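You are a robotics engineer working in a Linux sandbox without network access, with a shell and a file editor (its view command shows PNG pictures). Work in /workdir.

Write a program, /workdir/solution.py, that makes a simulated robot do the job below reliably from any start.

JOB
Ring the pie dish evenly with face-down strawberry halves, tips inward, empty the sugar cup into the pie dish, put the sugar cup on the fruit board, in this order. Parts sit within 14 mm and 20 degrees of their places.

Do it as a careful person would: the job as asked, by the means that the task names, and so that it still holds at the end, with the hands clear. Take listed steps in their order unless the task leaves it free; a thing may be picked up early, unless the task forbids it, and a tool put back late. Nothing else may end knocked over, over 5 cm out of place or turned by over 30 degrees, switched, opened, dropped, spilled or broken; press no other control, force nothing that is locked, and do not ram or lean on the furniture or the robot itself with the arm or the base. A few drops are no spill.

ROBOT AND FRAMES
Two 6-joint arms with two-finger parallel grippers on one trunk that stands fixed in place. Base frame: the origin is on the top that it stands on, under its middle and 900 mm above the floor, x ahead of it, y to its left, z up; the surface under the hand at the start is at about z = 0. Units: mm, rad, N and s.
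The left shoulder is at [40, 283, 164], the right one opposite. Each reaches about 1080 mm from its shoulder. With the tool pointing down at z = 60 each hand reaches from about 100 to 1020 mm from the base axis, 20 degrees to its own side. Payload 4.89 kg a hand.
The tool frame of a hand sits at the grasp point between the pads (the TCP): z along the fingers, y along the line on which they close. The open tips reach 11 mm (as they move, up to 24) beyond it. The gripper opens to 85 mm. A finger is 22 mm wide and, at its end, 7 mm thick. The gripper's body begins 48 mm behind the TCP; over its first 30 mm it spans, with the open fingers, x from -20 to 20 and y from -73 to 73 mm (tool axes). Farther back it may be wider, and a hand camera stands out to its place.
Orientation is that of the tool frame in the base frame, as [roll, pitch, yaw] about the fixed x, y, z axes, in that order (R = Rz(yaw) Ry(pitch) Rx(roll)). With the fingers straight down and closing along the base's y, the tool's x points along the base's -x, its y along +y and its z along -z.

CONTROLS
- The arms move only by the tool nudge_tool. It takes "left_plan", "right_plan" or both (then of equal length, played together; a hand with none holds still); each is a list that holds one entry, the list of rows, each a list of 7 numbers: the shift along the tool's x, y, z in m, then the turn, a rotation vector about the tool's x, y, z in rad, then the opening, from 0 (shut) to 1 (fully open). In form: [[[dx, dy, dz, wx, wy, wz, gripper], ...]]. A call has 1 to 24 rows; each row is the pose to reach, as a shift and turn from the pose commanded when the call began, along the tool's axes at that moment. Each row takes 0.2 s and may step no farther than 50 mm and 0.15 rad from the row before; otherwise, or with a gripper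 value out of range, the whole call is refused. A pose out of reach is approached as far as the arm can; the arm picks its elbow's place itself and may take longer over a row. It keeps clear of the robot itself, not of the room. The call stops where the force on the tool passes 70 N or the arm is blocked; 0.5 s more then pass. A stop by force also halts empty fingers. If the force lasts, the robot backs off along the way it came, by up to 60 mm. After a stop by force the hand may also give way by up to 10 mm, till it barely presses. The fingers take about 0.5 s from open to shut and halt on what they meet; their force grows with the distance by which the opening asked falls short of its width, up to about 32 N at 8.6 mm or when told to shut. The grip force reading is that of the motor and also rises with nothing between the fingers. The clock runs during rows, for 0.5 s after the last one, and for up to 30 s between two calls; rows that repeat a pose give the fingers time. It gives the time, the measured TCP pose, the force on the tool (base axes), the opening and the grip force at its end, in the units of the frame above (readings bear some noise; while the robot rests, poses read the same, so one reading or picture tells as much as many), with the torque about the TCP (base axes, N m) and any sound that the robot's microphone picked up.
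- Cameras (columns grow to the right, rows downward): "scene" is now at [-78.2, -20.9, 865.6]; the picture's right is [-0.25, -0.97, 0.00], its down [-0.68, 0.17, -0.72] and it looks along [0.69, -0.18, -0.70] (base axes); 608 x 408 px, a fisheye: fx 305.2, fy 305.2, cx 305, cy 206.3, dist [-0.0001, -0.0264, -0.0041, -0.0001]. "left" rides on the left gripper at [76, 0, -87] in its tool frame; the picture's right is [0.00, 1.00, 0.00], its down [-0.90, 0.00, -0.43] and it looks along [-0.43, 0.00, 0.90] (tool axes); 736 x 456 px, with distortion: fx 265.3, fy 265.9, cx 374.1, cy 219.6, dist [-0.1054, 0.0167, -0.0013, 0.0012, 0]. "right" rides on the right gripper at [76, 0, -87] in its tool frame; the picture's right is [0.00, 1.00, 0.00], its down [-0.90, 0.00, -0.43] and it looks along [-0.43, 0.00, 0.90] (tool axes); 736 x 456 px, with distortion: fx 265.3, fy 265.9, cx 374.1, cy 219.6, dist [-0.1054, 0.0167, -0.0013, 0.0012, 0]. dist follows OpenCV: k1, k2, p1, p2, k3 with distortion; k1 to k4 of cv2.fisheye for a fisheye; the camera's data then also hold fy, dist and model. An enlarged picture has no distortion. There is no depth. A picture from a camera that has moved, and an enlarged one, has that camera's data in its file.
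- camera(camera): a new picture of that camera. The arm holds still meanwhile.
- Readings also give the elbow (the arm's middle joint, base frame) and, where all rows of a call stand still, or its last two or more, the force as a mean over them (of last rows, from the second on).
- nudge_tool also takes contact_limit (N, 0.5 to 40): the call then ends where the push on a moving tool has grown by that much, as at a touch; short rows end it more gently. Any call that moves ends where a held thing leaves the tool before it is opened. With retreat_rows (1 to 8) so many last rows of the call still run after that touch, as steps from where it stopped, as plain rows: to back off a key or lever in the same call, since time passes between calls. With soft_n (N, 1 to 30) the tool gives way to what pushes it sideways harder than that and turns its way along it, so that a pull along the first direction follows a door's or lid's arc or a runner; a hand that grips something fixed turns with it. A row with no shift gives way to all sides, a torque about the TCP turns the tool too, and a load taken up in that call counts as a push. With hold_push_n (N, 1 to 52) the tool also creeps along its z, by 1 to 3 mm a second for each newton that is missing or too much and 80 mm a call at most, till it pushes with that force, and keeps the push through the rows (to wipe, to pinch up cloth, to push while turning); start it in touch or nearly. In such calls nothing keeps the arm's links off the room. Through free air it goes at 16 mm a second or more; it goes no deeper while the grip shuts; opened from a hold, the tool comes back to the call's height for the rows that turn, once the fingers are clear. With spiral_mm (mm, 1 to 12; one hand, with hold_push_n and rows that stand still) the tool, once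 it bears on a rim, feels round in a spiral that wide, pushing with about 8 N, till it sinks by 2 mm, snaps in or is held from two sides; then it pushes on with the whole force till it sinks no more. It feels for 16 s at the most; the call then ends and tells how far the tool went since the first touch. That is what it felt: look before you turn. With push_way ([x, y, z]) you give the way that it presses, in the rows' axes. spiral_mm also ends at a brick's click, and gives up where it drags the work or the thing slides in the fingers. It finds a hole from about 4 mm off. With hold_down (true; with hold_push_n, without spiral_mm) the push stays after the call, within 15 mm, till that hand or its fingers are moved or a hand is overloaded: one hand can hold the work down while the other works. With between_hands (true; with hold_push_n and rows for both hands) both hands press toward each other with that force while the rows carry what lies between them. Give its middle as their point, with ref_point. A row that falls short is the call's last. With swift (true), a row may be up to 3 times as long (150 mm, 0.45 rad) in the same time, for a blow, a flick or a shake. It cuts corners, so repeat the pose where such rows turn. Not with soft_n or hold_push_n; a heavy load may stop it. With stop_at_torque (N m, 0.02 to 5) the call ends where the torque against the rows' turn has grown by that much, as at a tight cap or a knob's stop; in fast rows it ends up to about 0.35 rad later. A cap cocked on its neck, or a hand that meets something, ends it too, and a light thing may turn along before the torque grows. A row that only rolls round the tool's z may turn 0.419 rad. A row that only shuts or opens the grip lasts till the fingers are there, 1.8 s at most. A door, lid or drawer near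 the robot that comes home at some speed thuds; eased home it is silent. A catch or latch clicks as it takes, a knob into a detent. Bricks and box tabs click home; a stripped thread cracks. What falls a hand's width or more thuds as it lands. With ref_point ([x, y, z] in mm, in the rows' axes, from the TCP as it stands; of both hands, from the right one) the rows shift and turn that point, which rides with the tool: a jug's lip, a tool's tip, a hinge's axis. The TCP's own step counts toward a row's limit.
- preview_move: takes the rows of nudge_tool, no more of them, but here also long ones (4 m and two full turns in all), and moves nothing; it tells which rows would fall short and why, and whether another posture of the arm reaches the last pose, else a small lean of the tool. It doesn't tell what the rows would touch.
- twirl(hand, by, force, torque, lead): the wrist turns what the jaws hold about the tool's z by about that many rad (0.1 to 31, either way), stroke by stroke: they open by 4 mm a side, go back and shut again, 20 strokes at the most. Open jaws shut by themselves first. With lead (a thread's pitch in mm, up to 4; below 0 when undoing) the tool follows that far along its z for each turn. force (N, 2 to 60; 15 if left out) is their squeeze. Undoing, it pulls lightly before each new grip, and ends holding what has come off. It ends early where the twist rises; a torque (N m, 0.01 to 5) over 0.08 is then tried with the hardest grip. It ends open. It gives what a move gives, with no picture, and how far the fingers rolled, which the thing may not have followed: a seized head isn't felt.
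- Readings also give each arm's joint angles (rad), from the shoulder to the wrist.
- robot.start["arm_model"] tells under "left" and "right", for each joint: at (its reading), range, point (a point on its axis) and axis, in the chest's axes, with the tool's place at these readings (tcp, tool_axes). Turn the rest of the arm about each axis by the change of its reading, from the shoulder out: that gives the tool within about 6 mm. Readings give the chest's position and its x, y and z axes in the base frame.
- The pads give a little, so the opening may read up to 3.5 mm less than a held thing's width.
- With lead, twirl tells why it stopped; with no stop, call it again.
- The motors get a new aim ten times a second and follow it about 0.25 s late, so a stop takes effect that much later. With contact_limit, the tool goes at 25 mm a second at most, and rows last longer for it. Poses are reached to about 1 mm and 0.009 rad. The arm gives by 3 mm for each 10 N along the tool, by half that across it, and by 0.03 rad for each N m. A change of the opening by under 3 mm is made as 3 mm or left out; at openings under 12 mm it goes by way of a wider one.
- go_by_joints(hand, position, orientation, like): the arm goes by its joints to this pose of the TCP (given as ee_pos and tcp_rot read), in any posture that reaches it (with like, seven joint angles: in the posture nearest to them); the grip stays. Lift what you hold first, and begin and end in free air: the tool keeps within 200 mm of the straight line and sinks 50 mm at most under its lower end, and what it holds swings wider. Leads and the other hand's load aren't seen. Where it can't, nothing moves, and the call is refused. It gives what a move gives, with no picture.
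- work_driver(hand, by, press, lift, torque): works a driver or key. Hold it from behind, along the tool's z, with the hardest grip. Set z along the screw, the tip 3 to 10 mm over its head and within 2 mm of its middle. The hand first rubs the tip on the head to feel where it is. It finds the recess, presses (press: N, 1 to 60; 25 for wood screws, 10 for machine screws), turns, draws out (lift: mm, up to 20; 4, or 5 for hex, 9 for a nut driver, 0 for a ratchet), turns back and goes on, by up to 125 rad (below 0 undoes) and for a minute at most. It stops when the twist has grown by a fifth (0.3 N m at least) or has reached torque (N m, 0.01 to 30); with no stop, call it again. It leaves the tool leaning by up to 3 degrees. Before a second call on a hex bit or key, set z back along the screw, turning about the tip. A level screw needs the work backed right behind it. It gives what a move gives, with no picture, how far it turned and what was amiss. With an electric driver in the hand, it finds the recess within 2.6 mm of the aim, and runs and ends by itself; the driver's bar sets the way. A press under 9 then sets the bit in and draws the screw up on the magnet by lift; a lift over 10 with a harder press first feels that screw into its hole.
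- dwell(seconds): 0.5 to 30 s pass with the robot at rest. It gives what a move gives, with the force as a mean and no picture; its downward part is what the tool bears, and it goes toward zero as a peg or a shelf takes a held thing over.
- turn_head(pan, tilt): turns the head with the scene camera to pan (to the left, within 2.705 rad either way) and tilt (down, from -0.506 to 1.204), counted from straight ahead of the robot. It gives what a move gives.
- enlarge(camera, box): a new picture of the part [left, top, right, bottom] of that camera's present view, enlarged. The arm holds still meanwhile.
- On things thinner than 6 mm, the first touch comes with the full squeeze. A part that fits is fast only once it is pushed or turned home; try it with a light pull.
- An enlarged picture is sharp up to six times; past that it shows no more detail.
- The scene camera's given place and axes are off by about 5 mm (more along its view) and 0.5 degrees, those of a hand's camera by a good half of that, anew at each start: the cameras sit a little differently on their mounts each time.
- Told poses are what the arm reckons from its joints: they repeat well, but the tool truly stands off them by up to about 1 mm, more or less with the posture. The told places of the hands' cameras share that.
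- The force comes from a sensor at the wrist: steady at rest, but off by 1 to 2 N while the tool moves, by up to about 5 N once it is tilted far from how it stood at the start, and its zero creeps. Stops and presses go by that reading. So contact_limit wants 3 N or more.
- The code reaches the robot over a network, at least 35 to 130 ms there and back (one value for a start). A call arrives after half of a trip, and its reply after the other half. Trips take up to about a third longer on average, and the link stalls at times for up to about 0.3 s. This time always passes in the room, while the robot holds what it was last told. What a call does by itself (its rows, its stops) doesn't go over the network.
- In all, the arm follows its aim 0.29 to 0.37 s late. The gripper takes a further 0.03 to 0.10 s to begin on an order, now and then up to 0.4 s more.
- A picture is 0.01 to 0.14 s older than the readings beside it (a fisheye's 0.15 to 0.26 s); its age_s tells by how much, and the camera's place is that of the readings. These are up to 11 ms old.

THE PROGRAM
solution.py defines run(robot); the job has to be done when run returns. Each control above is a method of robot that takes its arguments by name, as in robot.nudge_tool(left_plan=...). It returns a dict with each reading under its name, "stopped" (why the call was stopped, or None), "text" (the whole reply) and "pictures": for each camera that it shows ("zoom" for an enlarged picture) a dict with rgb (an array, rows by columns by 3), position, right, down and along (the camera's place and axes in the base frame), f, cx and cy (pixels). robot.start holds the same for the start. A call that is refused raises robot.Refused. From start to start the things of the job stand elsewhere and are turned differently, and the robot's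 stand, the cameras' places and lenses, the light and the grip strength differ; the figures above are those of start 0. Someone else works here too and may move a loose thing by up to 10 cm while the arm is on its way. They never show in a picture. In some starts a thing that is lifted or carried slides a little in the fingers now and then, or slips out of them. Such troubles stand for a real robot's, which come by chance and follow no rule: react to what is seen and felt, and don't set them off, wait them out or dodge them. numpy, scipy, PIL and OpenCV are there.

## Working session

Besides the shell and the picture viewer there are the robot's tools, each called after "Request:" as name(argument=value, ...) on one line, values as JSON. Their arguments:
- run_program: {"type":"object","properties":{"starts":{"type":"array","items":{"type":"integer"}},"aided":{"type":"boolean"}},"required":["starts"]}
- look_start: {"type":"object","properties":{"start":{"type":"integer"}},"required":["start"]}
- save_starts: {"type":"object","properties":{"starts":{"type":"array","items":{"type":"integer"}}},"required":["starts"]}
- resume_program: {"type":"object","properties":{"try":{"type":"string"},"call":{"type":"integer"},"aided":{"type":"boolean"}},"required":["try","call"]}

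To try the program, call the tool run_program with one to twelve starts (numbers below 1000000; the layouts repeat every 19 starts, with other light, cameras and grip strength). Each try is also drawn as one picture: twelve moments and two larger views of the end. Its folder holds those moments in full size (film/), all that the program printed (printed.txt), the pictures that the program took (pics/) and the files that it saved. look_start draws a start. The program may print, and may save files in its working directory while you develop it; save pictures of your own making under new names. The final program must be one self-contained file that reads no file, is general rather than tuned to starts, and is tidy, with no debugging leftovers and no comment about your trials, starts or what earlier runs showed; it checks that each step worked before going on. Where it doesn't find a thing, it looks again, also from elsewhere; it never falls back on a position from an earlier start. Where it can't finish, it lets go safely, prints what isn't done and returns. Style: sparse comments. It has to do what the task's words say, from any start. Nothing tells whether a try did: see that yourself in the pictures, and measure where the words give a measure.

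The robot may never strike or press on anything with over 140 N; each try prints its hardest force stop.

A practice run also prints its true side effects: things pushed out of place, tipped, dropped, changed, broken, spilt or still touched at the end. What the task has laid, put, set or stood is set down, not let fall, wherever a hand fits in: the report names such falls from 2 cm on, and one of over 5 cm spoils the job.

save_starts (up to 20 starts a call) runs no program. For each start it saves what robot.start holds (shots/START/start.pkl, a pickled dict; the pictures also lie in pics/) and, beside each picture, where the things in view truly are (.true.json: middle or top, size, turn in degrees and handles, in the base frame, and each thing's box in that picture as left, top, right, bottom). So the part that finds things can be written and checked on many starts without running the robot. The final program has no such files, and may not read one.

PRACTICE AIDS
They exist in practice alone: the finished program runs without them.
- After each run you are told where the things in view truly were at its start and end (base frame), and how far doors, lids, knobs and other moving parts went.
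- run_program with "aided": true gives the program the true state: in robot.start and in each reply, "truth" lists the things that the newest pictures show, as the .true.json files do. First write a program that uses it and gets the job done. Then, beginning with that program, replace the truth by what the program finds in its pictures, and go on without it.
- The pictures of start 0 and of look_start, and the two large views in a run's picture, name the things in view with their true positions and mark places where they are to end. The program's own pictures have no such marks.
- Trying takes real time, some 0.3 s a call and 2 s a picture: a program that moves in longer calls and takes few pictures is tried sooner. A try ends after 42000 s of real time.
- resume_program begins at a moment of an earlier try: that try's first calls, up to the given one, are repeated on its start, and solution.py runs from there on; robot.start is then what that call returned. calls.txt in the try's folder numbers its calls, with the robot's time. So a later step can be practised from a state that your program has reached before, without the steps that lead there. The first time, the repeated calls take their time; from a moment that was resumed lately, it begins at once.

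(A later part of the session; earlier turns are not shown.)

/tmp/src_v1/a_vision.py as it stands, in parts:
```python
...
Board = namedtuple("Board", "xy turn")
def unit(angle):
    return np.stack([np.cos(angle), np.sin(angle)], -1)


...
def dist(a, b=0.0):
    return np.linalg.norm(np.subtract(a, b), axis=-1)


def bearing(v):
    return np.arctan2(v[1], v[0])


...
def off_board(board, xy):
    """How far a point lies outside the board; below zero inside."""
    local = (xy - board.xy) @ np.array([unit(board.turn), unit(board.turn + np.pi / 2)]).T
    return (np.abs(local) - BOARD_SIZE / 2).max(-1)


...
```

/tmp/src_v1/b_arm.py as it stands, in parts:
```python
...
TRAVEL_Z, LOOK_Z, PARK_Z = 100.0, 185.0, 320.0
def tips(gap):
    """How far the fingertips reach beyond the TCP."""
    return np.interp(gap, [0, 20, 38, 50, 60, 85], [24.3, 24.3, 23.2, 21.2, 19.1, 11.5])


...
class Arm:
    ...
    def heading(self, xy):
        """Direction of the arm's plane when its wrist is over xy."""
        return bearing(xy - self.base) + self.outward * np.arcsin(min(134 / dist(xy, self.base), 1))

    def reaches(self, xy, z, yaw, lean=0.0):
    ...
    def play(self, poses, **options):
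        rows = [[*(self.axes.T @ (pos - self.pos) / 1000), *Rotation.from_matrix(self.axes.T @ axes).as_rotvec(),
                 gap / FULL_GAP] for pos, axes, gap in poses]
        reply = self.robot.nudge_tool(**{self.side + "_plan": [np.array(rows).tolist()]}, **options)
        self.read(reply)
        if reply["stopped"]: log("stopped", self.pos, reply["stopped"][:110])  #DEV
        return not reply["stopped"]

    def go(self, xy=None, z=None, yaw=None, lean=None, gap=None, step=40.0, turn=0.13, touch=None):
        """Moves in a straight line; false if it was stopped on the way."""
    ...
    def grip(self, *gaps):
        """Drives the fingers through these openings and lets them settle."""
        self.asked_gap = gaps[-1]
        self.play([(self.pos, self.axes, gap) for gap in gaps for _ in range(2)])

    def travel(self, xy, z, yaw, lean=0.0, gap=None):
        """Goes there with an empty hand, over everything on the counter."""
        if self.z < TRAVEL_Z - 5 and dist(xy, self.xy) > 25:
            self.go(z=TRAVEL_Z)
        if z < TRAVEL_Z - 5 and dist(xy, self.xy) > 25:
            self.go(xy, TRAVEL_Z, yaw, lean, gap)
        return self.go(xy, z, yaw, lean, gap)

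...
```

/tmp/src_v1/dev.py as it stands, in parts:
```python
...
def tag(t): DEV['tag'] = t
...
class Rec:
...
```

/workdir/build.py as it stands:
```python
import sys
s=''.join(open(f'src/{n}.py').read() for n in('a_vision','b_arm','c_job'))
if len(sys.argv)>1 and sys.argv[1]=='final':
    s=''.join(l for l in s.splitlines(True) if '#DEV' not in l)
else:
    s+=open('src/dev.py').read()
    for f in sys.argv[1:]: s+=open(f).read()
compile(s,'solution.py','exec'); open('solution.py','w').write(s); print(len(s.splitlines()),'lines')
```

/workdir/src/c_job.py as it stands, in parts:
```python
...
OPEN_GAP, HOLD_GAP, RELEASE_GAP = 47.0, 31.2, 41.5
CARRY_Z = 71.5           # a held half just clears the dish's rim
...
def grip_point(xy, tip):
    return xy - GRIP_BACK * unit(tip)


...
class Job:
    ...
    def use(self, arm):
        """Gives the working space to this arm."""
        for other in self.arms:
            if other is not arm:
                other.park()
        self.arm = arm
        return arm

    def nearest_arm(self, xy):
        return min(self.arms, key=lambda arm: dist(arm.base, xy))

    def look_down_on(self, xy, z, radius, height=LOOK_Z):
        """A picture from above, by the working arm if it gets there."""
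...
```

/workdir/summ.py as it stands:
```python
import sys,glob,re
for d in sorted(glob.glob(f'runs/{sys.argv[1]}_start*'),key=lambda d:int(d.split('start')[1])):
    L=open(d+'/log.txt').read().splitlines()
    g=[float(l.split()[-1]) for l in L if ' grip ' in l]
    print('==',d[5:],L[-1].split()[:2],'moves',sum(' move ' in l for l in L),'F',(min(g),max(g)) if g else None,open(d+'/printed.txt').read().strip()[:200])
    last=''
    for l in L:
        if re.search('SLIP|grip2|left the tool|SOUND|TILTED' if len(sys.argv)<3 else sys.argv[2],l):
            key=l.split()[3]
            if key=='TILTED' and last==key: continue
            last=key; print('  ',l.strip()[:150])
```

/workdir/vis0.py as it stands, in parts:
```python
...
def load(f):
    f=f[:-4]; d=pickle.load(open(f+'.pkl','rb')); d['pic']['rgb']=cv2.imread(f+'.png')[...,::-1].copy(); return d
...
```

```bash
cd /workdir && python3 build.py && ls runs | tail -30
```

```text
1031 lines
009_start4
010_start4
011_start4
012_start2
012_start4
012_start7
013_start2
013_start4
013_start7
014_start2
014_start4
014_start7
015_start2
015_start3
015_start4
016_start3
016_start4
016_start5
017_start2
017_start4
017_start6
017_start8
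018_start1
018_start10
018_start11
018_start12
018_start13
018_start14
018_start7
018_start9
```

Request:
run_program(starts=[2,3,4,5,6,8], aided=true)

```text
start 2: the program ran to its end; ended at 319 s after 206 calls; force stops 0; side effects: none; picture: runs/019_start2/film.png
truly, at the start (base frame, mm): pie dish middle [670.0, -65.0, 20.0], turned 147.0 degrees; strawberry half middle [624.0, 346.0, 21.0], turned -70.0 degrees; strawberry half middle [613.0, 285.0, 21.0], turned 81.0 degrees; strawberry half middle [630.0, 224.0, 21.0], turned -94.0 degrees; strawberry half middle [632.0, 157.0, 21.0], turned -113.0 degrees; strawberry half middle [692.0, 319.0, 21.0], turned 121.0 degrees; strawberry half middle [708.0, 255.0, 21.0], turned -102.0 degrees; strawberry half middle [698.0, 193.0, 21.0], turned 119.0 degrees; sugar cup middle [629.0, -306.0, 17.0], turned 166.0 degrees; fruit board middle [661.0, 255.0, 6.0], turned -87.0 degrees; strawberry slice middle [385.0, -48.0, 70.0], turned -155.0 degrees; strawberry slice middle [383.0, -73.0, 54.0], turned -47.0 degrees; strawberry slice middle [394.0, -34.0, 60.0], turned 86.0 degrees; strawberry slice middle [372.0, -55.0, 60.0], turned 126.0 degrees; strawberry slice middle [366.0, -78.0, 55.0], turned -32.0 degrees; strawberry slice middle [393.0, -56.0, 48.0], turned -38.0 degrees
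truly, at the end (base frame, mm): pie dish middle [670.0, -65.0, 20.0], turned 147.0 degrees; strawberry half middle [670.0, -118.0, 14.0], turned -1.0 degrees; strawberry half middle [712.0, -100.0, 14.0], turned 52.0 degrees; strawberry half middle [628.0, -98.0, 14.0], turned -50.0 degrees; strawberry half middle [647.0, -17.0, 14.0], turned -157.0 degrees; strawberry half middle [694.0, -18.0, 14.0], turned 154.0 degrees; strawberry half middle [618.0, -53.0, 14.0], turned -102.0 degrees; strawberry half middle [721.0, -55.0, 14.0], turned 104.0 degrees; sugar cup middle [661.0, 255.0, 29.0], turned -178.0 degrees; fruit board middle [661.0, 255.0, 6.0], turned -87.0 degrees; scraps tub lid middle [649.0, 650.0, 135.0], turned to -0.0 degrees (shut 0.0, open 108.0); sugar dish middle [435.0, -435.0, 23.0], turned -90.0 degrees; strawberry middle [442.0, 403.0, 14.0], turned -71.0 degrees; strawberry middle [390.0, 395.0, 14.0], turned -74.0 degrees; kitchen scale tare button middle [564.0, -565.0, 19.0], slid to -0.0 (shut 0.0, open 2.0); strawberry clamshell middle [395.0, 371.0, 19.0], turned -81.0 degrees
truly, parts that move: scraps tub lid turns from 0 (shut) to 108 (open) degrees: -0 at the start, -0 to -0 on the way, -0 at the end; kitchen scale tare button slides from 0 (shut) to 2 (open) mm: -0 at the start, -0 to -0 on the way, -0 at the end; clamshell lid turns from 0 (shut) to 180 (open) degrees: 180 at the start, 180 to 180 on the way, 180 at the end

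start 3: the program ran to its end; ended at 321 s after 199 calls; force stops 0; side effects: none; picture: runs/019_start3/film.png
truly, at the start (base frame, mm): pie dish middle [691.0, -140.0, 20.0], turned -119.0 degrees; strawberry half middle [594.0, 267.0, 21.0], turned -64.0 degrees; strawberry half middle [591.0, 206.0, 21.0], turned 87.0 degrees; strawberry half middle [614.0, 146.0, 21.0], turned -87.0 degrees; strawberry half middle [623.0, 81.0, 21.0], turned -106.0 degrees; strawberry half middle [665.0, 248.0, 21.0], turned 127.0 degrees; strawberry half middle [688.0, 186.0, 21.0], turned -96.0 degrees; strawberry half middle [685.0, 123.0, 21.0], turned 126.0 degrees; sugar cup middle [676.0, -336.0, 17.0], turned -175.0 degrees; fruit board middle [642.0, 181.0, 6.0], turned -81.0 degrees; strawberry top middle [484.0, 181.0, 13.0], turned -98.0 degrees; strawberry top middle [459.0, 181.0, 21.0], turned -116.0 degrees; strawberry top middle [473.0, 238.0, 10.0], turned -101.0 degrees; strawberry top middle [446.0, 210.0, 10.0], turned -96.0 degrees; strawberry top middle [421.0, 179.0, 11.0], turned -111.0 degrees; strawberry slice middle [385.0, -98.0, 70.0], turned -155.0 degrees
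truly, at the end (base frame, mm): pie dish middle [691.0, -140.0, 20.0], turned -119.0 degrees; strawberry half middle [657.0, -181.0, 14.0], turned -36.0 degrees; strawberry half middle [739.0, -164.0, 14.0], turned 65.0 degrees; strawberry half middle [703.0, -190.0, 14.0], turned 17.0 degrees; strawberry half middle [657.0, -99.0, 14.0], turned -145.0 degrees; strawberry half middle [701.0, -87.0, 14.0], turned 169.0 degrees; strawberry half middle [634.0, -140.0, 14.0], turned -87.0 degrees; strawberry half middle [738.0, -115.0, 14.0], turned 119.0 degrees; sugar cup middle [643.0, 180.0, 29.0], turned -160.0 degrees; fruit board middle [642.0, 181.0, 6.0], turned -81.0 degrees; scraps tub lid middle [649.0, 600.0, 135.0], turned to -0.0 degrees (shut 0.0, open 108.0); sugar dish middle [435.0, -485.0, 23.0], turned -90.0 degrees; strawberry middle [442.0, 353.0, 14.0], turned -71.0 degrees; scraps tub middle [650.0, 600.0, 64.0], turned -90.0 degrees; kitchen scale tare button middle [564.0, -615.0, 19.0], slid to -0.0 (shut 0.0, open 2.0); tea towel middle [345.0, 602.0, 3.0], its own corners [[178.0, 716.0, 1.0], [180.0, 711.0, 3.0], [187.0, 712.0, 4.0], [191.0, 712.0, 6.0]], 27% lying open
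truly, parts that move: clamshell lid turns from 0 (shut) to 180 (open) degrees: 180 at the start, 180 to 180 on the way, 180 at the end; scraps tub lid turns from 0 (shut) to 108 (open) degrees: -0 at the start, -0 to -0 on the way, -0 at the end; kitchen scale tare button slides from 0 (shut) to 2 (open) mm: -0 at the start, -0 to -0 on the way, -0 at the end

start 4: the program ran to its end; ended at 278 s after 190 calls; force stops 0; side effects: none; picture: runs/019_start4/film.png
truly, at the start (base frame, mm): pie dish middle [656.0, -333.0, 20.0], turned 87.0 degrees; strawberry half middle [707.0, -126.0, 21.0], turned 119.0 degrees; strawberry half middle [707.0, -65.0, 21.0], turned -90.0 degrees; strawberry half middle [681.0, -7.0, 21.0], turned 95.0 degrees; strawberry half middle [668.0, 58.0, 21.0], turned 77.0 degrees; strawberry half middle [635.0, -111.0, 21.0], turned -50.0 degrees; strawberry half middle [609.0, -50.0, 21.0], turned 87.0 degrees; strawberry half middle [609.0, 12.0, 21.0], turned -51.0 degrees; sugar cup middle [631.0, -503.0, 17.0], turned 151.0 degrees; fruit board middle [655.0, -43.0, 6.0], turned 102.0 degrees; strawberry top middle [459.0, 81.0, 21.0], turned -116.0 degrees; strawberry top middle [484.0, 81.0, 13.0], turned -98.0 degrees; strawberry top middle [473.0, 137.0, 10.0], turned -101.0 degrees; strawberry top middle [446.0, 109.0, 10.0], turned -96.0 degrees; strawberry top middle [421.0, 79.0, 11.0], turned -111.0 degrees; clamshell lid middle [415.0, 96.0, 13.0], turned to 180.0 degrees (shut 0.0, open 180.0)
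truly, at the end (base frame, mm): pie dish middle [656.0, -333.0, 20.0], turned 87.0 degrees; strawberry half middle [689.0, -293.0, 14.0], turned 143.0 degrees; strawberry half middle [608.0, -311.0, 14.0], turned -112.0 degrees; strawberry half middle [644.0, -283.0, 14.0], turned -167.0 degrees; strawberry half middle [690.0, -375.0, 14.0], turned 39.0 degrees; strawberry half middle [644.0, -386.0, 14.0], turned -10.0 degrees; strawberry half middle [709.0, -334.0, 14.0], turned 90.0 degrees; strawberry half middle [608.0, -357.0, 14.0], turned -63.0 degrees; sugar cup middle [654.0, -43.0, 29.0], turned 151.0 degrees; fruit board middle [655.0, -43.0, 6.0], turned 102.0 degrees; scraps tub lid middle [649.0, 500.0, 135.0], turned to -0.0 degrees (shut 0.0, open 108.0); sugar dish middle [435.0, -585.0, 23.0], turned -90.0 degrees; scraps tub middle [650.0, 500.0, 64.0], turned -90.0 degrees; tea towel middle [345.0, 502.0, 3.0], its own corners [[178.0, 616.0, 1.0], [180.0, 611.0, 3.0], [187.0, 612.0, 4.0], [192.0, 612.0, 6.0]], 27% lying open; teaspoon middle [265.0, -600.0, 7.0], turned -15.0 degrees; scraps tub handle middle [698.0, 499.0, 47.0], turned to -138.0 degrees (shut -138.0, open 138.0)
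truly, parts that move: clamshell lid turns from 0 (shut) to 180 (open) degrees: 180 at the start, 180 to 180 on the way, 180 at the end; scraps tub lid turns from 0 (shut) to 108 (open) degrees: -0 at the start, -0 to -0 on the way, -0 at the end; scraps tub handle turns from -138 (shut) to 138 (open) degrees: -138 at the start, -138 to -138 on the way, -138 at the end; kitchen scale tare button slides from 0 (shut) to 2 (open) mm: -0 at the start, -0 to -0 on the way, -0 at the end

start 5: the program ran to its end; ended at 304 s after 200 calls; force stops 0; side effects: none; picture: runs/019_start5/film.png
truly, at the start (base frame, mm): pie dish middle [634.0, -135.0, 20.0], turned -57.0 degrees; strawberry half middle [678.0, 95.0, 21.0], turned 114.0 degrees; strawberry half middle [685.0, 156.0, 21.0], turned -96.0 degrees; strawberry half middle [664.0, 216.0, 21.0], turned 90.0 degrees; strawberry half middle [658.0, 282.0, 21.0], turned 71.0 degrees; strawberry half middle [608.0, 117.0, 21.0], turned -56.0 degrees; strawberry half middle [588.0, 180.0, 21.0], turned 81.0 degrees; strawberry half middle [594.0, 243.0, 21.0], turned -57.0 degrees; sugar cup middle [551.0, -323.0, 17.0], turned 100.0 degrees; fruit board middle [635.0, 183.0, 6.0], turned 96.0 degrees; strawberry top middle [434.0, 281.0, 13.0], turned -98.0 degrees; strawberry top middle [409.0, 281.0, 21.0], turned -116.0 degrees; strawberry top middle [423.0, 337.0, 10.0], turned -101.0 degrees; strawberry top middle [396.0, 309.0, 10.0], turned -96.0 degrees; sugar dish middle [385.0, -385.0, 23.0], turned -90.0 degrees; strawberry top middle [371.0, 279.0, 11.0], turned -111.0 degrees
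truly, at the end (base frame, mm): pie dish middle [634.0, -135.0, 20.0], turned -57.0 degrees; strawberry half middle [671.0, -98.0, 14.0], turned 137.0 degrees; strawberry half middle [589.0, -107.0, 14.0], turned -124.0 degrees; strawberry half middle [628.0, -82.0, 14.0], turned -172.0 degrees; strawberry half middle [663.0, -180.0, 14.0], turned 34.0 degrees; strawberry half middle [584.0, -151.0, 14.0], turned -70.0 degrees; strawberry half middle [686.0, -141.0, 14.0], turned 85.0 degrees; strawberry half middle [617.0, -185.0, 14.0], turned -18.0 degrees; sugar cup middle [634.0, 185.0, 29.0], turned 116.0 degrees; fruit board middle [635.0, 183.0, 6.0], turned 96.0 degrees; scraps tub lid middle [599.0, 700.0, 135.0], turned to -0.0 degrees (shut 0.0, open 108.0); kitchen scale tare button middle [514.0, -515.0, 19.0], slid to -0.0 (shut 0.0, open 2.0); strawberry middle [392.0, 453.0, 14.0], turned -71.0 degrees; strawberry middle [398.0, 406.0, 15.0], turned 76.0 degrees; strawberry middle [340.0, 445.0, 14.0], turned -74.0 degrees; strawberry clamshell middle [345.0, 421.0, 19.0], turned -81.0 degrees
truly, parts that move: kitchen scale tare button slides from 0 (shut) to 2 (open) mm: -0 at the start, -0 to -0 on the way, -0 at the end; scraps tub lid turns from 0 (shut) to 108 (open) degrees: -0 at the start, -0 to -0 on the way, -0 at the end; clamshell lid turns from 0 (shut) to 180 (open) degrees: 180 at the start, 180 to 180 on the way, 180 at the end

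start 6: the program ran to its end; ended at 310 s after 197 calls; force stops 0; side effects: none; picture: runs/019_start6/film.png
truly, at the start (base frame, mm): pie dish middle [658.0, -254.0, 20.0], turned -74.0 degrees; strawberry half middle [687.0, -55.0, 21.0], turned 108.0 degrees; strawberry half middle [700.0, 5.0, 21.0], turned -102.0 degrees; strawberry half middle [686.0, 67.0, 21.0], turned 84.0 degrees; strawberry half middle [686.0, 134.0, 21.0], turned 65.0 degrees; strawberry half middle [620.0, -26.0, 21.0], turned -62.0 degrees; strawberry half middle [606.0, 39.0, 21.0], turned 76.0 degrees; strawberry half middle [619.0, 101.0, 21.0], turned -63.0 degrees; sugar cup middle [634.0, -477.0, 17.0], turned -141.0 degrees; fruit board middle [653.0, 38.0, 6.0], turned 90.0 degrees; strawberry slice middle [385.0, -148.0, 70.0], turned -155.0 degrees; strawberry slice middle [383.0, -173.0, 54.0], turned -47.0 degrees; strawberry slice middle [366.0, -178.0, 55.0], turned -32.0 degrees; strawberry slice middle [372.0, -155.0, 60.0], turned 126.0 degrees; strawberry slice middle [394.0, -134.0, 60.0], turned 86.0 degrees; strawberry slice middle [393.0, -156.0, 48.0], turned -38.0 degrees
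truly, at the end (base frame, mm): pie dish middle [658.0, -254.0, 20.0], turned -74.0 degrees; strawberry half middle [695.0, -217.0, 14.0], turned 137.0 degrees; strawberry half middle [613.0, -226.0, 14.0], turned -120.0 degrees; strawberry half middle [711.0, -261.0, 14.0], turned 84.0 degrees; strawberry half middle [686.0, -299.0, 14.0], turned 34.0 degrees; strawberry half middle [643.0, -303.0, 14.0], turned -19.0 degrees; strawberry half middle [652.0, -201.0, 14.0], turned -173.0 degrees; strawberry half middle [609.0, -273.0, 14.0], turned -70.0 degrees; sugar cup middle [651.0, 38.0, 29.0], turned -141.0 degrees; fruit board middle [653.0, 38.0, 6.0], turned 90.0 degrees; scraps tub lid middle [649.0, 550.0, 135.0], turned to -0.0 degrees (shut 0.0, open 108.0); sugar dish middle [435.0, -535.0, 23.0], turned -90.0 degrees; scraps tub middle [650.0, 550.0, 64.0], turned -90.0 degrees; tea towel middle [345.0, 552.0, 3.0], its own corners [[178.0, 666.0, 1.0], [180.0, 661.0, 3.0], [187.0, 662.0, 4.0], [192.0, 662.0, 6.0]], 27% lying open; teaspoon middle [265.0, -550.0, 7.0], turned -15.0 degrees; kitchen scale tare button middle [564.0, -665.0, 19.0], slid to -0.0 (shut 0.0, open 2.0)
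truly, parts that move: scraps tub lid turns from 0 (shut) to 108 (open) degrees: -0 at the start, -0 to -0 on the way, -0 at the end; kitchen scale tare button slides from 0 (shut) to 2 (open) mm: -0 at the start, -0 to -0 on the way, -0 at the end; clamshell lid turns from 0 (shut) to 180 (open) degrees: 180 at the start, 180 to 180 on the way, 180 at the end

start 8: the program ran to its end; ended at 327 s after 215 calls; force stops 0; side effects: none; picture: runs/019_start8/film.png
truly, at the start (base frame, mm): pie dish middle [663.0, -99.0, 20.0], turned 84.0 degrees; strawberry half middle [670.0, 89.0, 21.0], turned 84.0 degrees; strawberry half middle [706.0, 139.0, 21.0], turned -125.0 degrees; strawberry half middle [718.0, 202.0, 21.0], turned 60.0 degrees; strawberry half middle [745.0, 262.0, 21.0], turned 41.0 degrees; strawberry half middle [621.0, 143.0, 21.0], turned -85.0 degrees; strawberry half middle [634.0, 208.0, 21.0], turned 52.0 degrees; strawberry half middle [670.0, 259.0, 21.0], turned -87.0 degrees; sugar cup middle [623.0, -281.0, 17.0], turned -47.0 degrees; fruit board middle [676.0, 187.0, 6.0], turned 67.0 degrees; strawberry slice middle [385.0, -48.0, 70.0], turned -155.0 degrees; strawberry slice middle [383.0, -73.0, 54.0], turned -47.0 degrees; strawberry slice middle [366.0, -78.0, 55.0], turned -32.0 degrees; strawberry slice middle [372.0, -55.0, 60.0], turned 126.0 degrees; strawberry middle [448.0, 356.0, 15.0], turned 76.0 degrees; strawberry top middle [459.0, 231.0, 21.0], turned -116.0 degrees
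truly, at the end (base frame, mm): pie dish middle [663.0, -99.0, 20.0], turned 84.0 degrees; strawberry half middle [715.0, -87.0, 14.0], turned 103.0 degrees; strawberry half middle [638.0, -49.0, 14.0], turned -154.0 degrees; strawberry half middle [685.0, -50.0, 14.0], turned 157.0 degrees; strawberry half middle [664.0, -151.0, 14.0], turned 2.0 degrees; strawberry half middle [612.0, -89.0, 14.0], turned -102.0 degrees; strawberry half middle [704.0, -131.0, 14.0], turned 54.0 degrees; strawberry half middle [623.0, -133.0, 14.0], turned -51.0 degrees; sugar cup middle [675.0, 188.0, 29.0], turned -32.0 degrees; fruit board middle [676.0, 187.0, 6.0], turned 67.0 degrees; scraps tub lid middle [649.0, 650.0, 135.0], turned to -0.0 degrees (shut 0.0, open 108.0); sugar dish middle [435.0, -435.0, 23.0], turned -90.0 degrees; strawberry middle [442.0, 403.0, 14.0], turned -71.0 degrees; strawberry middle [390.0, 395.0, 14.0], turned -74.0 degrees; kitchen scale tare button middle [564.0, -565.0, 19.0], slid to -0.0 (shut 0.0, open 2.0); strawberry clamshell middle [395.0, 371.0, 19.0], turned -81.0 degrees
truly, parts that move: clamshell lid turns from 0 (shut) to 180 (open) degrees: 180 at the start, 180 to 180 on the way, 180 at the end; scraps tub lid turns from 0 (shut) to 108 (open) degrees: -0 at the start, -0 to -0 on the way, -0 at the end; kitchen scale tare button slides from 0 (shut) to 2 (open) mm: -0 at the start, -0 to -0 on the way, -0 at the end
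```

```bash
cd /workdir && python3 summ.py 019 && python3 summ.py 018 'SLIP'
```

```text
== 019_start2 ['314.6', 'c205'] moves 8 F (7.0, 9.0) 
== 019_start3 ['316.5', 'c198'] moves 7 F (10.0, 11.5) 
== 019_start4 ['274.2', 'c189'] moves 7 F (9.3, 11.4) 
== 019_start5 ['298.7', 'c199'] moves 7 F (5.8, 7.1) 
== 019_start6 ['305.2', 'c196'] moves 7 F (5.9, 8.2) 
== 019_start8 ['322.4', 'c214'] moves 9 F (6.8, 8.5) 
== 018_start1 ['333.0', 'c217'] moves 10 F (9.9, 12.8) 
   179.0 c125 p28 SLIPPED [ 623.6 -131.    70.9]
== 018_start7 ['454.3', 'c344'] moves 34 F (5.7, 9.6) Not done from this step on: ring the pie dish with the halves (the halves would not stay in their places)
   115.0 c69 p16 SLIPPED [609.4 -49.4  70.5]
   388.5 c287 p69 SLIPPED [608.9 -45.5  71.3]
== 018_start9 ['359.9', 'c235'] moves 10 F (6.7, 8.1) 
   194.9 c133 p28 SLIPPED [717.1 173.4  71.4]
   242.7 c167 p34 SLIPPED [625.2  84.   71.6]
== 018_start10 ['322.4', 'c218'] moves 9 F (6.5, 7.8) 
   116.7 c74 p19 SLIPPED [609.8   7.3  71.9]
== 018_start11 ['298.3', 'c198'] moves 7 F (9.6, 12.4) 
== 018_start12 ['420.2', 'c244'] moves 11 F (7.0, 11.1) 
   266.3 c163 p33 SLIPPED [700.9 122.1  71. ]
== 018_start13 ['324.6', 'c213'] moves 8 F (9.7, 10.3) 
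   158.4 c107 p22 SLIPPED [690.9  83.6  71.7]
== 018_start14 ['768.8', 'c581'] moves 34 F (4.2, 9.7) Not done from this step on: ring the pie dish with the halves (the halves would not stay in their places)
   105.0 c64 p19 SLIPPED [659.8 -55.1  71.4]
   201.3 c136 p31 SLIPPED [689.1 -26.4  71.4]
   223.9 c151 p34 SLIPPED [ 646.  -300.9   71.7]
   235.4 c162 p36 SLIPPED [ 647.7 -249.7   70.7]
   367.0 c248 p60 SLIPPED [615.8 -74.1  70.4]
```

```bash
cd /workdir && sed -n '/c69 /,$p' runs/018_start7/log.txt | grep -v '   ? strawberry half.*tilt 0' | head -90 | cut -c1-170; ls runs/018_start7 | head -60 | tr '\n' ' '
```

```text
 115.0 c69 p16 stopped [609.4 -49.4  70.5] stopped in row 11 (left hand): the held thing left the tool; the commanded pose is now the measured one
 115.0 c69 p16 SLIPPED [609.4 -49.4  70.5]
 117.7 c72 p17 dish 1.4
 117.7 c72 p17    ? pie dish [ 645.9 -116.2] err [ 0.9 -0.2]
 117.7 c72 p17 move left [637.5 -16.6] -> [ 592.9 -116.1] flip 0
 127.8 c79 p19 stopped [622.3   1.1  34.9] stopped in row 6 (left hand): the force on the tool changed by as much as was asked; the commanded pose now li
 127.8 c79 p19 touch 13.2
 130.6 c82 p19 MOVED pie dish (645.0 -116.0 20.0) (632.0 -94.0 20.0) 0
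 130.6 c82 p20 dish 1.4
 130.6 c82 p20    ? pie dish [631.3 -94.4] err [-0.7 -0.4]
 132.2 c84 p21 dish 1.6
 132.2 c84 p21    ? pie dish [632.8 -94.3] err [ 0.8 -0.3]
 143.6 c87 p22 board 0.851
 143.6 c87 p22    ? fruit board [612.2 265.1] err [0.2 0.1]
 155.7 c90 p23 move left [648.2 -34.9] -> [650.3 -44.3] flip 0
 168.8 c96 p24 stopped [650.7 -27.7  32.9] stopped in row 4 (left hand): the force on the tool changed by as much as was asked; the commanded pose now li
 168.8 c96 p24 touch 6.2
 171.5 c99 p25 dish 1.5
 171.5 c99 p25    ? pie dish [632.2 -93.5] err [0.2 0.5]
 171.5 c99 p25 move left [648.3 -34.3] -> [655.2 -45.7] flip 0
 177.8 c104 p26 stopped [650.6 -27.4  34.3] stopped in row 4 (left hand): the force on the tool changed by as much as was asked; the commanded pose now li
 177.8 c104 p26 touch 7.6
 180.4 c107 p27 dish 1.5
 180.4 c107 p27    ? pie dish [632.3 -93.4] err [0.3 0.6]
 180.4 c107 p27 move left [648.2 -33.9] -> [655.3 -45.6] flip 0
 186.8 c112 p28 stopped [650.7 -27.7  32.1] stopped in row 4 (left hand): the force on the tool changed by as much as was asked; the commanded pose now li
 186.8 c112 p28 touch 5.4
 189.5 c115 p29 dish 1.5
 189.5 c115 p29    ? pie dish [632.4 -93.3] err [0.4 0.7]
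 189.5 c115 p29 move left [648.2 -33.9] -> [655.4 -45.5] flip 0
 195.6 c120 p30 stopped [650.4 -26.6  35.1] stopped in row 4 (left hand): the force on the tool changed by as much as was asked; the commanded pose now li
 195.6 c120 p30 touch 8.4
 198.2 c123 p31 dish 1.5
 198.2 c123 p31    ? pie dish [632.5 -93.2] err [0.5 0.8]
 198.2 c123 p31 move left [648.5 -33.5] -> [655.5 -45.4] flip 0
 204.5 c128 p32 stopped [650.6 -27.4  32. ] stopped in row 4 (left hand): the force on the tool changed by as much as was asked; the commanded pose now li
 204.5 c128 p32 touch 5.3
 207.2 c131 p33 dish 1.5
 207.2 c131 p33    ? pie dish [631.9 -93.1] err [-0.1  0.9]
 207.2 c131 p33 move left [648.1 -33.8] -> [654.9 -45.3] flip 0
 213.5 c136 p34 stopped [650.9 -26.7  34.1] stopped in row 5 (left hand): the force on the tool changed by as much as was asked; the commanded pose now li
 213.5 c136 p34 touch 7.4
 216.1 c139 p35 dish 1.5
 216.1 c139 p35    ? pie dish [632. -93.] err [0. 1.]
 216.1 c139 p35 move left [648.1 -33.7] -> [655.  -45.2] flip 0
 222.3 c144 p36 stopped [650.8 -27.1  33.2] stopped in row 4 (left hand): the force on the tool changed by as much as was asked; the commanded pose now li
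 222.3 c144 p36 touch 6.5
 224.9 c147 p37 dish 1.5
 224.9 c147 p37    ? pie dish [632.1 -92.9] err [0.1 1.1]
 224.9 c147 p37 move left [648.2 -33.5] -> [655.1 -45.1] flip 0
 231.2 c152 p38 stopped [650.7 -26.7  34.5] stopped in row 5 (left hand): the force on the tool changed by as much as was asked; the commanded pose now li
 231.2 c152 p38 touch 7.8
 233.8 c155 p39 dish 1.5
 233.8 c155 p39    ? pie dish [632.2 -92.8] err [0.2 0.2]
 233.8 c155 p39 move left [648.  -33.2] -> [655.2 -45. ] flip 0
 240.1 c160 p40 stopped [650.6 -26.6  33.9] stopped in row 4 (left hand): the force on the tool changed by as much as was asked; the commanded pose now li
 240.1 c160 p40 touch 7.2
 242.7 c163 p41 dish 1.5
 242.7 c163 p41    ? pie dish [632.3 -92.7] err [0.3 0.3]
 242.7 c163 p41 move left [648.2 -32.9] -> [655.3 -44.9] flip 0
 248.9 c168 p42 stopped [650.4 -25.8  33.1] stopped in row 4 (left hand): the force on the tool changed by as much as was asked; the commanded pose now li
 248.9 c168 p42 touch 6.4
 251.6 c171 p43 dish 1.5
 251.6 c171 p43    ? pie dish [631.7 -92.6] err [-0.3 -0.6]
 251.6 c171 p43 move left [647.7 -33. ] -> [654.7 -44.8] flip 0
 258.0 c176 p44 stopped [650.  -26.8  31.9] stopped in row 5 (left hand): the force on the tool changed by as much as was asked; the commanded pose now li
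 258.0 c176 p44 touch 5.2
 260.6 c179 p45 dish 1.5
 260.6 c179 p45    ? pie dish [631.8 -92.5] err [-0.2 -0.5]
 260.6 c179 p45 move left [647.7 -32.6] -> [654.8 -44.7] flip 0
 267.1 c184 p46 stopped [649.9 -26.4  31.3] stopped in row 5 (left hand): the force on the tool changed by as much as was asked; the commanded pose now li
 267.1 c184 p46 touch 4.6
 269.7 c187 p47 dish 1.5
 269.7 c187 p47    ? pie dish [631.9 -92.4] err [-0.1 -0.4]
 269.7 c187 p47 move left [647.8 -32.4] -> [654.9 -44.6] flip 0
 276.0 c192 p48 stopped [650.3 -25.9  33.8] stopped in row 5 (left hand): the force on the tool changed by as much as was asked; the commanded pose now li
 276.0 c192 p48 touch 7.1
 278.6 c195 p49 dish 1.5
 278.6 c195 p49    ? pie dish [632.  -91.6] err [0.  0.4]
 278.6 c195 p49 move left [647.6 -32.1] -> [655.  -43.8] flip 0
 285.0 c200 p50 stopped [650.3 -24.9  33.7] stopped in row 5 (left hand): the force on the tool changed by as much as was asked; the commanded pose now li
 285.0 c200 p50 touch 7.0
 287.6 c203 p51 dish 1.5
 287.6 c203 p51    ? pie dish [632.1 -91.5] err [0.1 0.5]
 287.6 c203 p51 move left [647.8 -32.1] -> [655.1 -43.7] flip 0
 293.8 c208 p52 stopped [650.7 -24.7  33.9] stopped in row 4 (left hand): the force on the tool changed by as much as was asked; the commanded pose now li
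 293.8 c208 p52 touch 7.2
 296.4 c211 p53 dish 1.4
 296.4 c211 p53    ? pie dish [632.2 -91.4] err [0.2 0.6]
 296.4 c211 p53 move left [647.7 -31.7] -> [655.2 -43.6] flip 0
calls.txt film film.png log.txt p000_survey.pkl p000_survey.png p001_survey.pkl p001_survey.png p002_survey.pkl p002_survey.png p003_survey.pkl p003_survey.png p004_dish.pkl p004_dish.png p005_board.pkl p005_board.png p006_calib.pkl p006_calib.png p007_calib.pkl p007_calib.png p008_calib.pkl p008_calib.png p009_dish.pkl p009_dish.png p010_hover.pkl p010_hover.png p011_held.pkl p011_held.png p012_dish.pkl p012_dish.png p013_hover.pkl p013_hover.png p014_held.pkl p014_held.png p015_dish.pkl p015_dish.png p016_hover.pkl p016_hover.png p017_dish.pkl p017_dish.png p018_hover.pkl p018_hover.png p019_hover.pkl p019_hover.png p020_dish.pkl p020_dish.png p021_dish.pkl p021_dish.png p022_board.pkl p022_board.png p023_stray.pkl p023_stray.png p024_hover.pkl p024_hover.png p025_dish.pkl p025_dish.png p026_hover.pkl p026_hover.png p027_dish.pkl p027_dish.png 
```

```bash
cd /workdir && cat mont.py; R=runs/018_start7; python3 mont.py /tmp/m.png 3 0.7 $R/p017_dish.png $R/p018_hover.png $R/p019_hover.png $R/p020_dish.png $R/p023_stray.png $R/p024_hover.png; python3 - <<'E'
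import pickle
for n in ('p017_dish','p018_hover','p019_hover','p020_dish','p024_hover'):
    d=pickle.load(open(f'/workdir/runs/018_start7/{n}.pkl','rb'))
    print(n,d['read']['left_ee_pos'],[(t['name'][-4:],t['centre'],t['yaw'],t['tilt']) for t in d['truth'] if t['name'] in('strawberry half','pie dish')])
E
```

```text
import sys,cv2,numpy as np
out=sys.argv[1]; cols=int(sys.argv[2]); sc=float(sys.argv[3]); fs=sys.argv[4:]
ims=[cv2.imread(f) for f in fs]
h=max(i.shape[0] for i in ims); w=max(i.shape[1] for i in ims)
T=[]
for f,i in zip(fs,ims):
    t=np.zeros((h,w,3),np.uint8); t[:i.shape[0],:i.shape[1]]=i
    t=cv2.resize(t,None,fx=sc,fy=sc,interpolation=cv2.INTER_AREA if sc<1 else cv2.INTER_CUBIC)
    cv2.putText(t,'/'.join(f.split('/')[-3:])[-36:],(4,14),0,0.45,(0,255,255),1); T.append(t)
while len(T)%cols: T.append(T[0]*0)
cv2.imwrite(out,np.vstack([np.hstack(T[i:i+cols]) for i in range(0,len(T),cols)]))
p017_dish [667.3, -136.8, 184.6] [('dish', [645.0, -116.0, 20.0], 24.0, 0), ('half', [657.0, -64.0, 14.0], 168.0, 0), ('half', [628.0, 2.0, 9.0], -81.0, 0), ('half', [650.0, 289.0, 21.0], 75.0, 0), ('half', [660.0, 354.0, 21.0], 56.0, 0), ('half', [612.0, -157.0, 14.0], -37.0, 0), ('half', [567.0, 274.0, 21.0], 66.0, 0), ('half', [589.0, 333.0, 21.0], -72.0, 0)]
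p018_hover [630.7, -19.6, 71.9] [('dish', [645.0, -116.0, 20.0], 24.0, 0), ('half', [657.0, -64.0, 14.0], 168.0, 0), ('half', [628.0, 2.0, 9.0], -81.0, 0), ('half', [650.0, 289.0, 21.0], 75.0, 0), ('half', [660.0, 354.0, 21.0], 56.0, 0), ('half', [612.0, -157.0, 14.0], -37.0, 0), ('half', [567.0, 274.0, 21.0], 66.0, 0), ('half', [589.0, 333.0, 21.0], -72.0, 0)]
p019_hover [620.6, 0.7, 71.5] [('dish', [645.0, -116.0, 20.0], 24.0, 0), ('half', [657.0, -64.0, 14.0], 168.0, 0), ('half', [628.0, 2.0, 9.0], -81.0, 0), ('half', [650.0, 289.0, 21.0], 75.0, 0), ('half', [660.0, 354.0, 21.0], 56.0, 0), ('half', [612.0, -157.0, 14.0], -37.0, 0), ('half', [567.0, 274.0, 21.0], 66.0, 0), ('half', [589.0, 333.0, 21.0], -72.0, 0)]
p020_dish [616.3, -116.2, 184.3] [('dish', [632.0, -94.0, 20.0], 18.0, 0), ('half', [648.0, -34.0, 14.0], 161.0, 0), ('half', [628.0, 10.0, 9.0], -90.0, 0), ('half', [650.0, 289.0, 21.0], 75.0, 0), ('half', [660.0, 354.0, 21.0], 56.0, 0), ('half', [608.0, -43.0, 14.0], 5.0, 0), ('half', [567.0, 274.0, 21.0], 66.0, 0), ('half', [589.0, 333.0, 21.0], -72.0, 0)]
p024_hover [650.7, -27.9, 71.5] [('dish', [632.0, -94.0, 20.0], 18.0, 0), ('half', [648.0, -34.0, 14.0], 161.0, 0), ('half', [628.0, 10.0, 9.0], -90.0, 0), ('half', [650.0, 289.0, 21.0], 75.0, 0), ('half', [660.0, 354.0, 21.0], 56.0, 0), ('half', [608.0, -43.0, 14.0], 5.0, 0), ('half', [567.0, 274.0, 21.0], 66.0, 0), ('half', [589.0, 333.0, 21.0], -72.0, 0)]
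```

View /tmp/m.png

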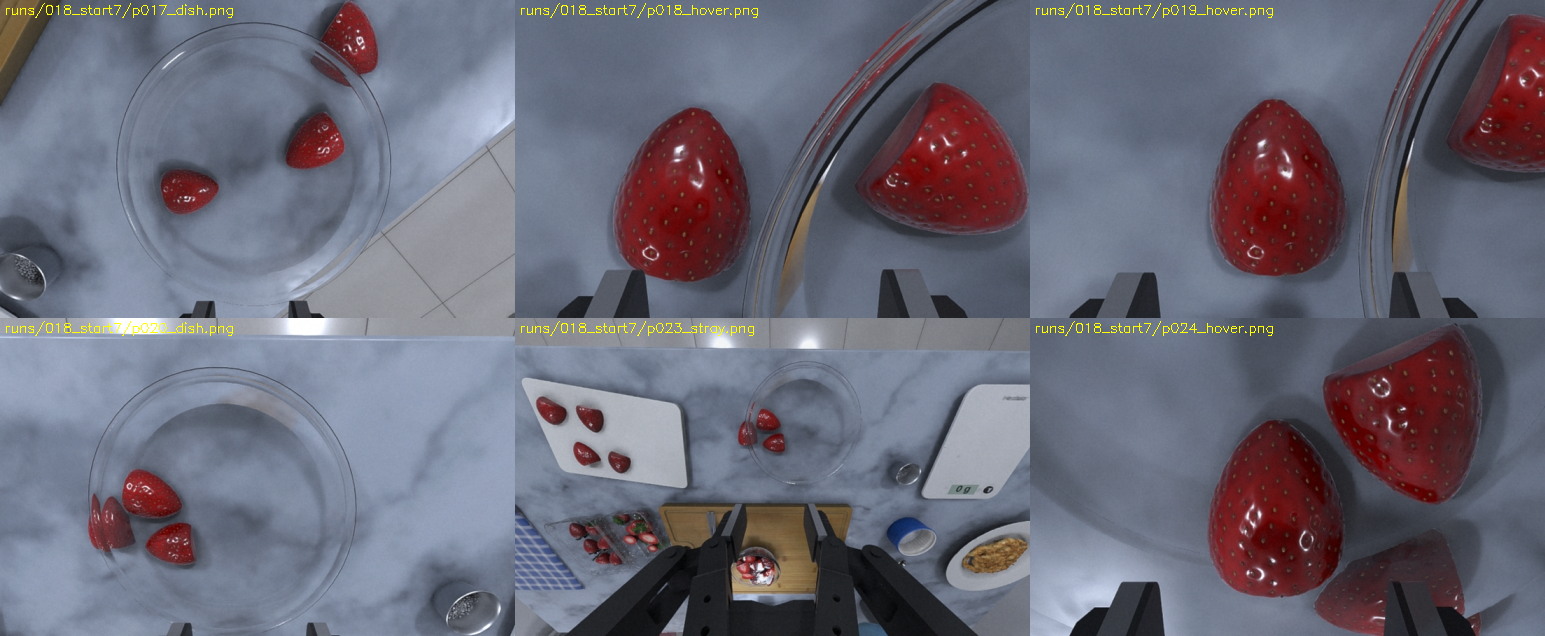

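```bash
cd /workdir && cat exp9_tail.py | head -60; python3 - <<'E'
import json
d=json.load(open('/workdir/shots/0/pics/000_left.true.json')) if False else None
import glob
print(glob.glob('/workdir/shots/0/*'), glob.glob('/workdir/shots/0/pics/*'))
import pickle
d=pickle.load(open('/workdir/runs/018_start7/p020_dish.pkl','rb'))
for t in d['truth'][:3]: print(t)
print(d['pic'])
E
```

```text
def log(*a): pass
def run(robot):
    arms=[Arm(robot,'left'),Arm(robot,'right')]
    T=[t for t in robot.start['truth'] if t['name']=='strawberry half']
    mid=np.mean([t['centre'][:2] for t in T],0)
    arm=min(arms,key=lambda a:dist(a.base,mid))
    for o in arms:
        if o is not arm: o.park()
    rng=np.random.default_rng(int(abs(mid[0]*7))+SEED)
    out=open('exp.txt','w')
    for t,cfg in zip(T,[CFG[i] for i in rng.permutation(len(CFG))]):
        xy=np.array(t['centre'][:2],float); tip=np.radians(t['yaw']+90)
        yaw=min((tip,tip+np.pi),key=lambda y:abs(wrap(y-arm.heading(xy))))
        p=xy-7.5*unit(tip)
        arm.travel(p,70,yaw,gap=47)
        arm.go(p,12+tips(47)+5,yaw,0.0,step=8); arm.go(p,12+tips(47)-4,yaw,0.0,step=1.5,touch=3)
        z=arm.z-tips(47)+tips(34)+0.7
        arm.go(p,z,yaw,0.0); arm.grip(40,36.2)
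        res=[]; seq=cfg['seq']
        for k in range(N):
            if cfg['off']:
                arm.grip(seq[0])
                y=yaw+cfg['off']*rng.uniform(-.05,.05); q=p+rng.uniform(-1.5,1.5)*unit(tip)+cfg['off']*rng.uniform(-1,1)*unit(tip+np.pi/2)
                arm.go(q,z,y,0.0)
            arm.asked_gap=seq[-1]
            ok=arm.play([(arm.pos,arm.axes,w) for w in seq for _ in range(2)])
            est=arm.gap+arm.squeeze/4.3; res.append((arm.gap,arm.squeeze,est))
            if not ok or est<33.8: break
        a=np.array(res); last=res[-1]
        arm.grip(37,32.5) if len(res)<N else None
        print(cfg,'n',len(res),'gap %.1f F %.1f w %.1f'%tuple(np.median(a,0)),'Fq',np.percentile(a[:,1],[0,25,75,100]).round(1),'last',last[:2],'' if ok else 'S','after %.1f/%.1f'%(arm.gap+arm.squeeze/4.3,arm.squeeze),file=out,flush=True)
        arm.grip(44); arm.go(z=70)
N=30; SEED=2
CFG=[dict(seq=[47,w],off=1) for w in (32.5,32,31.6,31.6,31.2,31.2,30.6)]
['/workdir/shots/0/start.pkl', '/workdir/shots/0/pics'] ['/workdir/shots/0/pics/000_scene.png', '/workdir/shots/0/pics/000_left.json', '/workdir/shots/0/pics/000_left.png', '/workdir/shots/0/pics/000_scene.json', '/workdir/shots/0/pics/000_scene.true.json', '/workdir/shots/0/pics/000_right.true.json', '/workdir/shots/0/pics/000_right.png', '/workdir/shots/0/pics/000_left.true.json', '/workdir/shots/0/pics/000_right.json']
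{'name': 'pie dish', 'centre': [632.0, -94.0, 20.0], 'size': [202.0, 202.0, 40.0], 'yaw': 18.0, 'tilt': 0, 'foot_top_z': [0.0, 40.0]}
{'name': 'strawberry half', 'centre': [648.0, -34.0, 14.0], 'size': [38.0, 43.0, 18.0], 'yaw': 161.0, 'tilt': 0, 'foot_top_z': [5.0, 23.0]}
{'name': 'strawberry half', 'centre': [628.0, 10.0, 9.0], 'size': [38.0, 43.0, 18.0], 'yaw': -90.0, 'tilt': 0, 'foot_top_z': [0.0, 18.0]}
{'position': array([ 692.5, -116.7,  270.7]), 'right': array([ 0.0044, -1.    , -0.0057]), 'down': array([-0.9018, -0.0064,  0.4322]), 'along': array([-0.4323,  0.0032, -0.9018]), 'f': 431.4, 'cx': 365.4, 'cy': 386.6, 'age_s': 0.099}
```

```bash
cd /workdir && cat > exp10.py <<'E'

def run(robot):
    robot = Rec(robot)
    job = Job(robot)
    T = robot.start['truth']
    D = [t for t in T if t['name'] == 'pie dish'][0]; B = [t for t in T if t['name'] == 'fruit board'][0]
    job.dish = np.array(D['centre'][:2]); job.board = Board(np.array(B['centre'][:2]), np.radians(B['yaw']))
    arm = job.use(job.nearest_arm(job.board.xy))
    rng = np.random.default_rng(int(abs(job.dish[0] * 7 + job.dish[1])))
    out = open('exp.txt', 'w')
    def state():
        tag('all'); job.look_down_on((job.board.xy + job.dish) / 2, 0, 600, 260)
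        return [t for t in robot.truth if t['name'] == 'strawberry half']
    S = state()
    way = unit(bearing(job.board.xy - job.dish))
    for n in range(16):
        P = [np.array(t['centre'][:2]) for t in S]
        free = []
        for t, p in zip(S, P):
            tip = np.radians(t['yaw'] + 90); g = grip_point(p, tip); d = dist(p, job.dish)
            fingers = [g + s * 28 * unit(tip + np.pi / 2) for s in (-1, 1)]
            if t['tilt'] > 3 or 45 < d < 150 or any(dist(f, q) < 34 for f in fingers for q in P if q is not p): continue
            if not (abs(t['foot_top_z'][0] - 12) < 1 or abs(off_board(job.board, p)) > 45): continue
            if arm.reaches(g, 100, tip + np.pi) or arm.reaches(g, 100, tip): free.append((t, p, tip))
        if not free: break
        t, p, tip = free[rng.integers(len(free))]
        flip = 0.0 if arm.reaches(grip_point(p, tip), 100, tip + np.pi) else np.pi
        yaw = tip + np.pi + flip; g = grip_point(p, tip); z = t['foot_top_z'][0]
        arm.travel(g, CARRY_Z, yaw, gap=OPEN_GAP); arm.go(g, z + tips(34) + 1.5, yaw, 0.0, step=12); arm.grip(HOLD_GAP)
        arm.go(z=CARRY_Z, step=15)
        if arm.squeeze < 1: arm.grip(OPEN_GAP); S = state(); continue
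        kind = ['rim', 'rim', 'half', 'edge'][rng.integers(4)]
        others = [q for q in P if q is not p]
        if kind == 'rim': to = job.dish + (101 + rng.uniform(-22, 22)) * unit(bearing(way) + rng.uniform(-0.8, 0.8))
        if kind == 'half': to = others[rng.integers(len(others))] + rng.uniform(5, 32) * unit(rng.uniform(0, 7))
        if kind == 'edge':
            to = job.board.xy + rng.uniform(-40, 40) * unit(bearing(way) + np.pi / 2); e = rng.uniform(-14, 14)
            while off_board(job.board, to) < e: to = to - way
        y2 = arm.heading(to) + rng.uniform(-2, 2)
        if not arm.reaches(to, CARRY_Z, y2): y2 = arm.heading(to)
        v = -way * rng.choice([6, 15, 28])
        arm.go(to - 5 * v, CARRY_Z, y2, 0.0, step=30)
        a = arm.axes; p0 = arm.pos.copy()
        arm.play([(p0 + np.r_[k * v, 0], a, HOLD_GAP if k < 5 else 44) for k in range(1, 9)]); arm.asked_gap = 44
        arm.go(z=TRAVEL_Z)
        tag('drop'); job.look_down_on(to, 10, 90)
        S = state()
        new = [t for t in S if all(dist(t['centre'][:2], q) > 2 for q in others)]
        D = [t for t in robot.truth if t['name'] == 'pie dish'][0]; job.dish = np.array(D['centre'][:2])
        print(n, f'p{robot.n-2:03d}', kind, 'v', round(dist(v)), [(round(dist(t['centre'][:2], job.dish)), round(off_board(job.board, np.array(t['centre'][:2]))), round(min(dist(t['centre'][:2], u['centre'][:2]) for u in S if u is not t)), t['tilt'], t['foot_top_z']) for t in new], file=out, flush=True)
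E
python3 build.py exp10.py; python3 - <<'E'
import json,numpy as np
for s in (0,2,4,5):
    T=json.load(open(f'/workdir/shots/{s}/pics/000_scene.true.json'))
    T=T if isinstance(T,list) else T['things']
    print([ (t['size'],t['yaw']) for t in T if t['name']=='fruit board'])
E
```

```text
1081 lines
[([260.0, 170.0, 12.0], 77.0)]
[([260.0, 170.0, 12.0], -87.0)]
[([260.0, 170.0, 12.0], 102.0)]
[([260.0, 170.0, 12.0], 96.0)]
```

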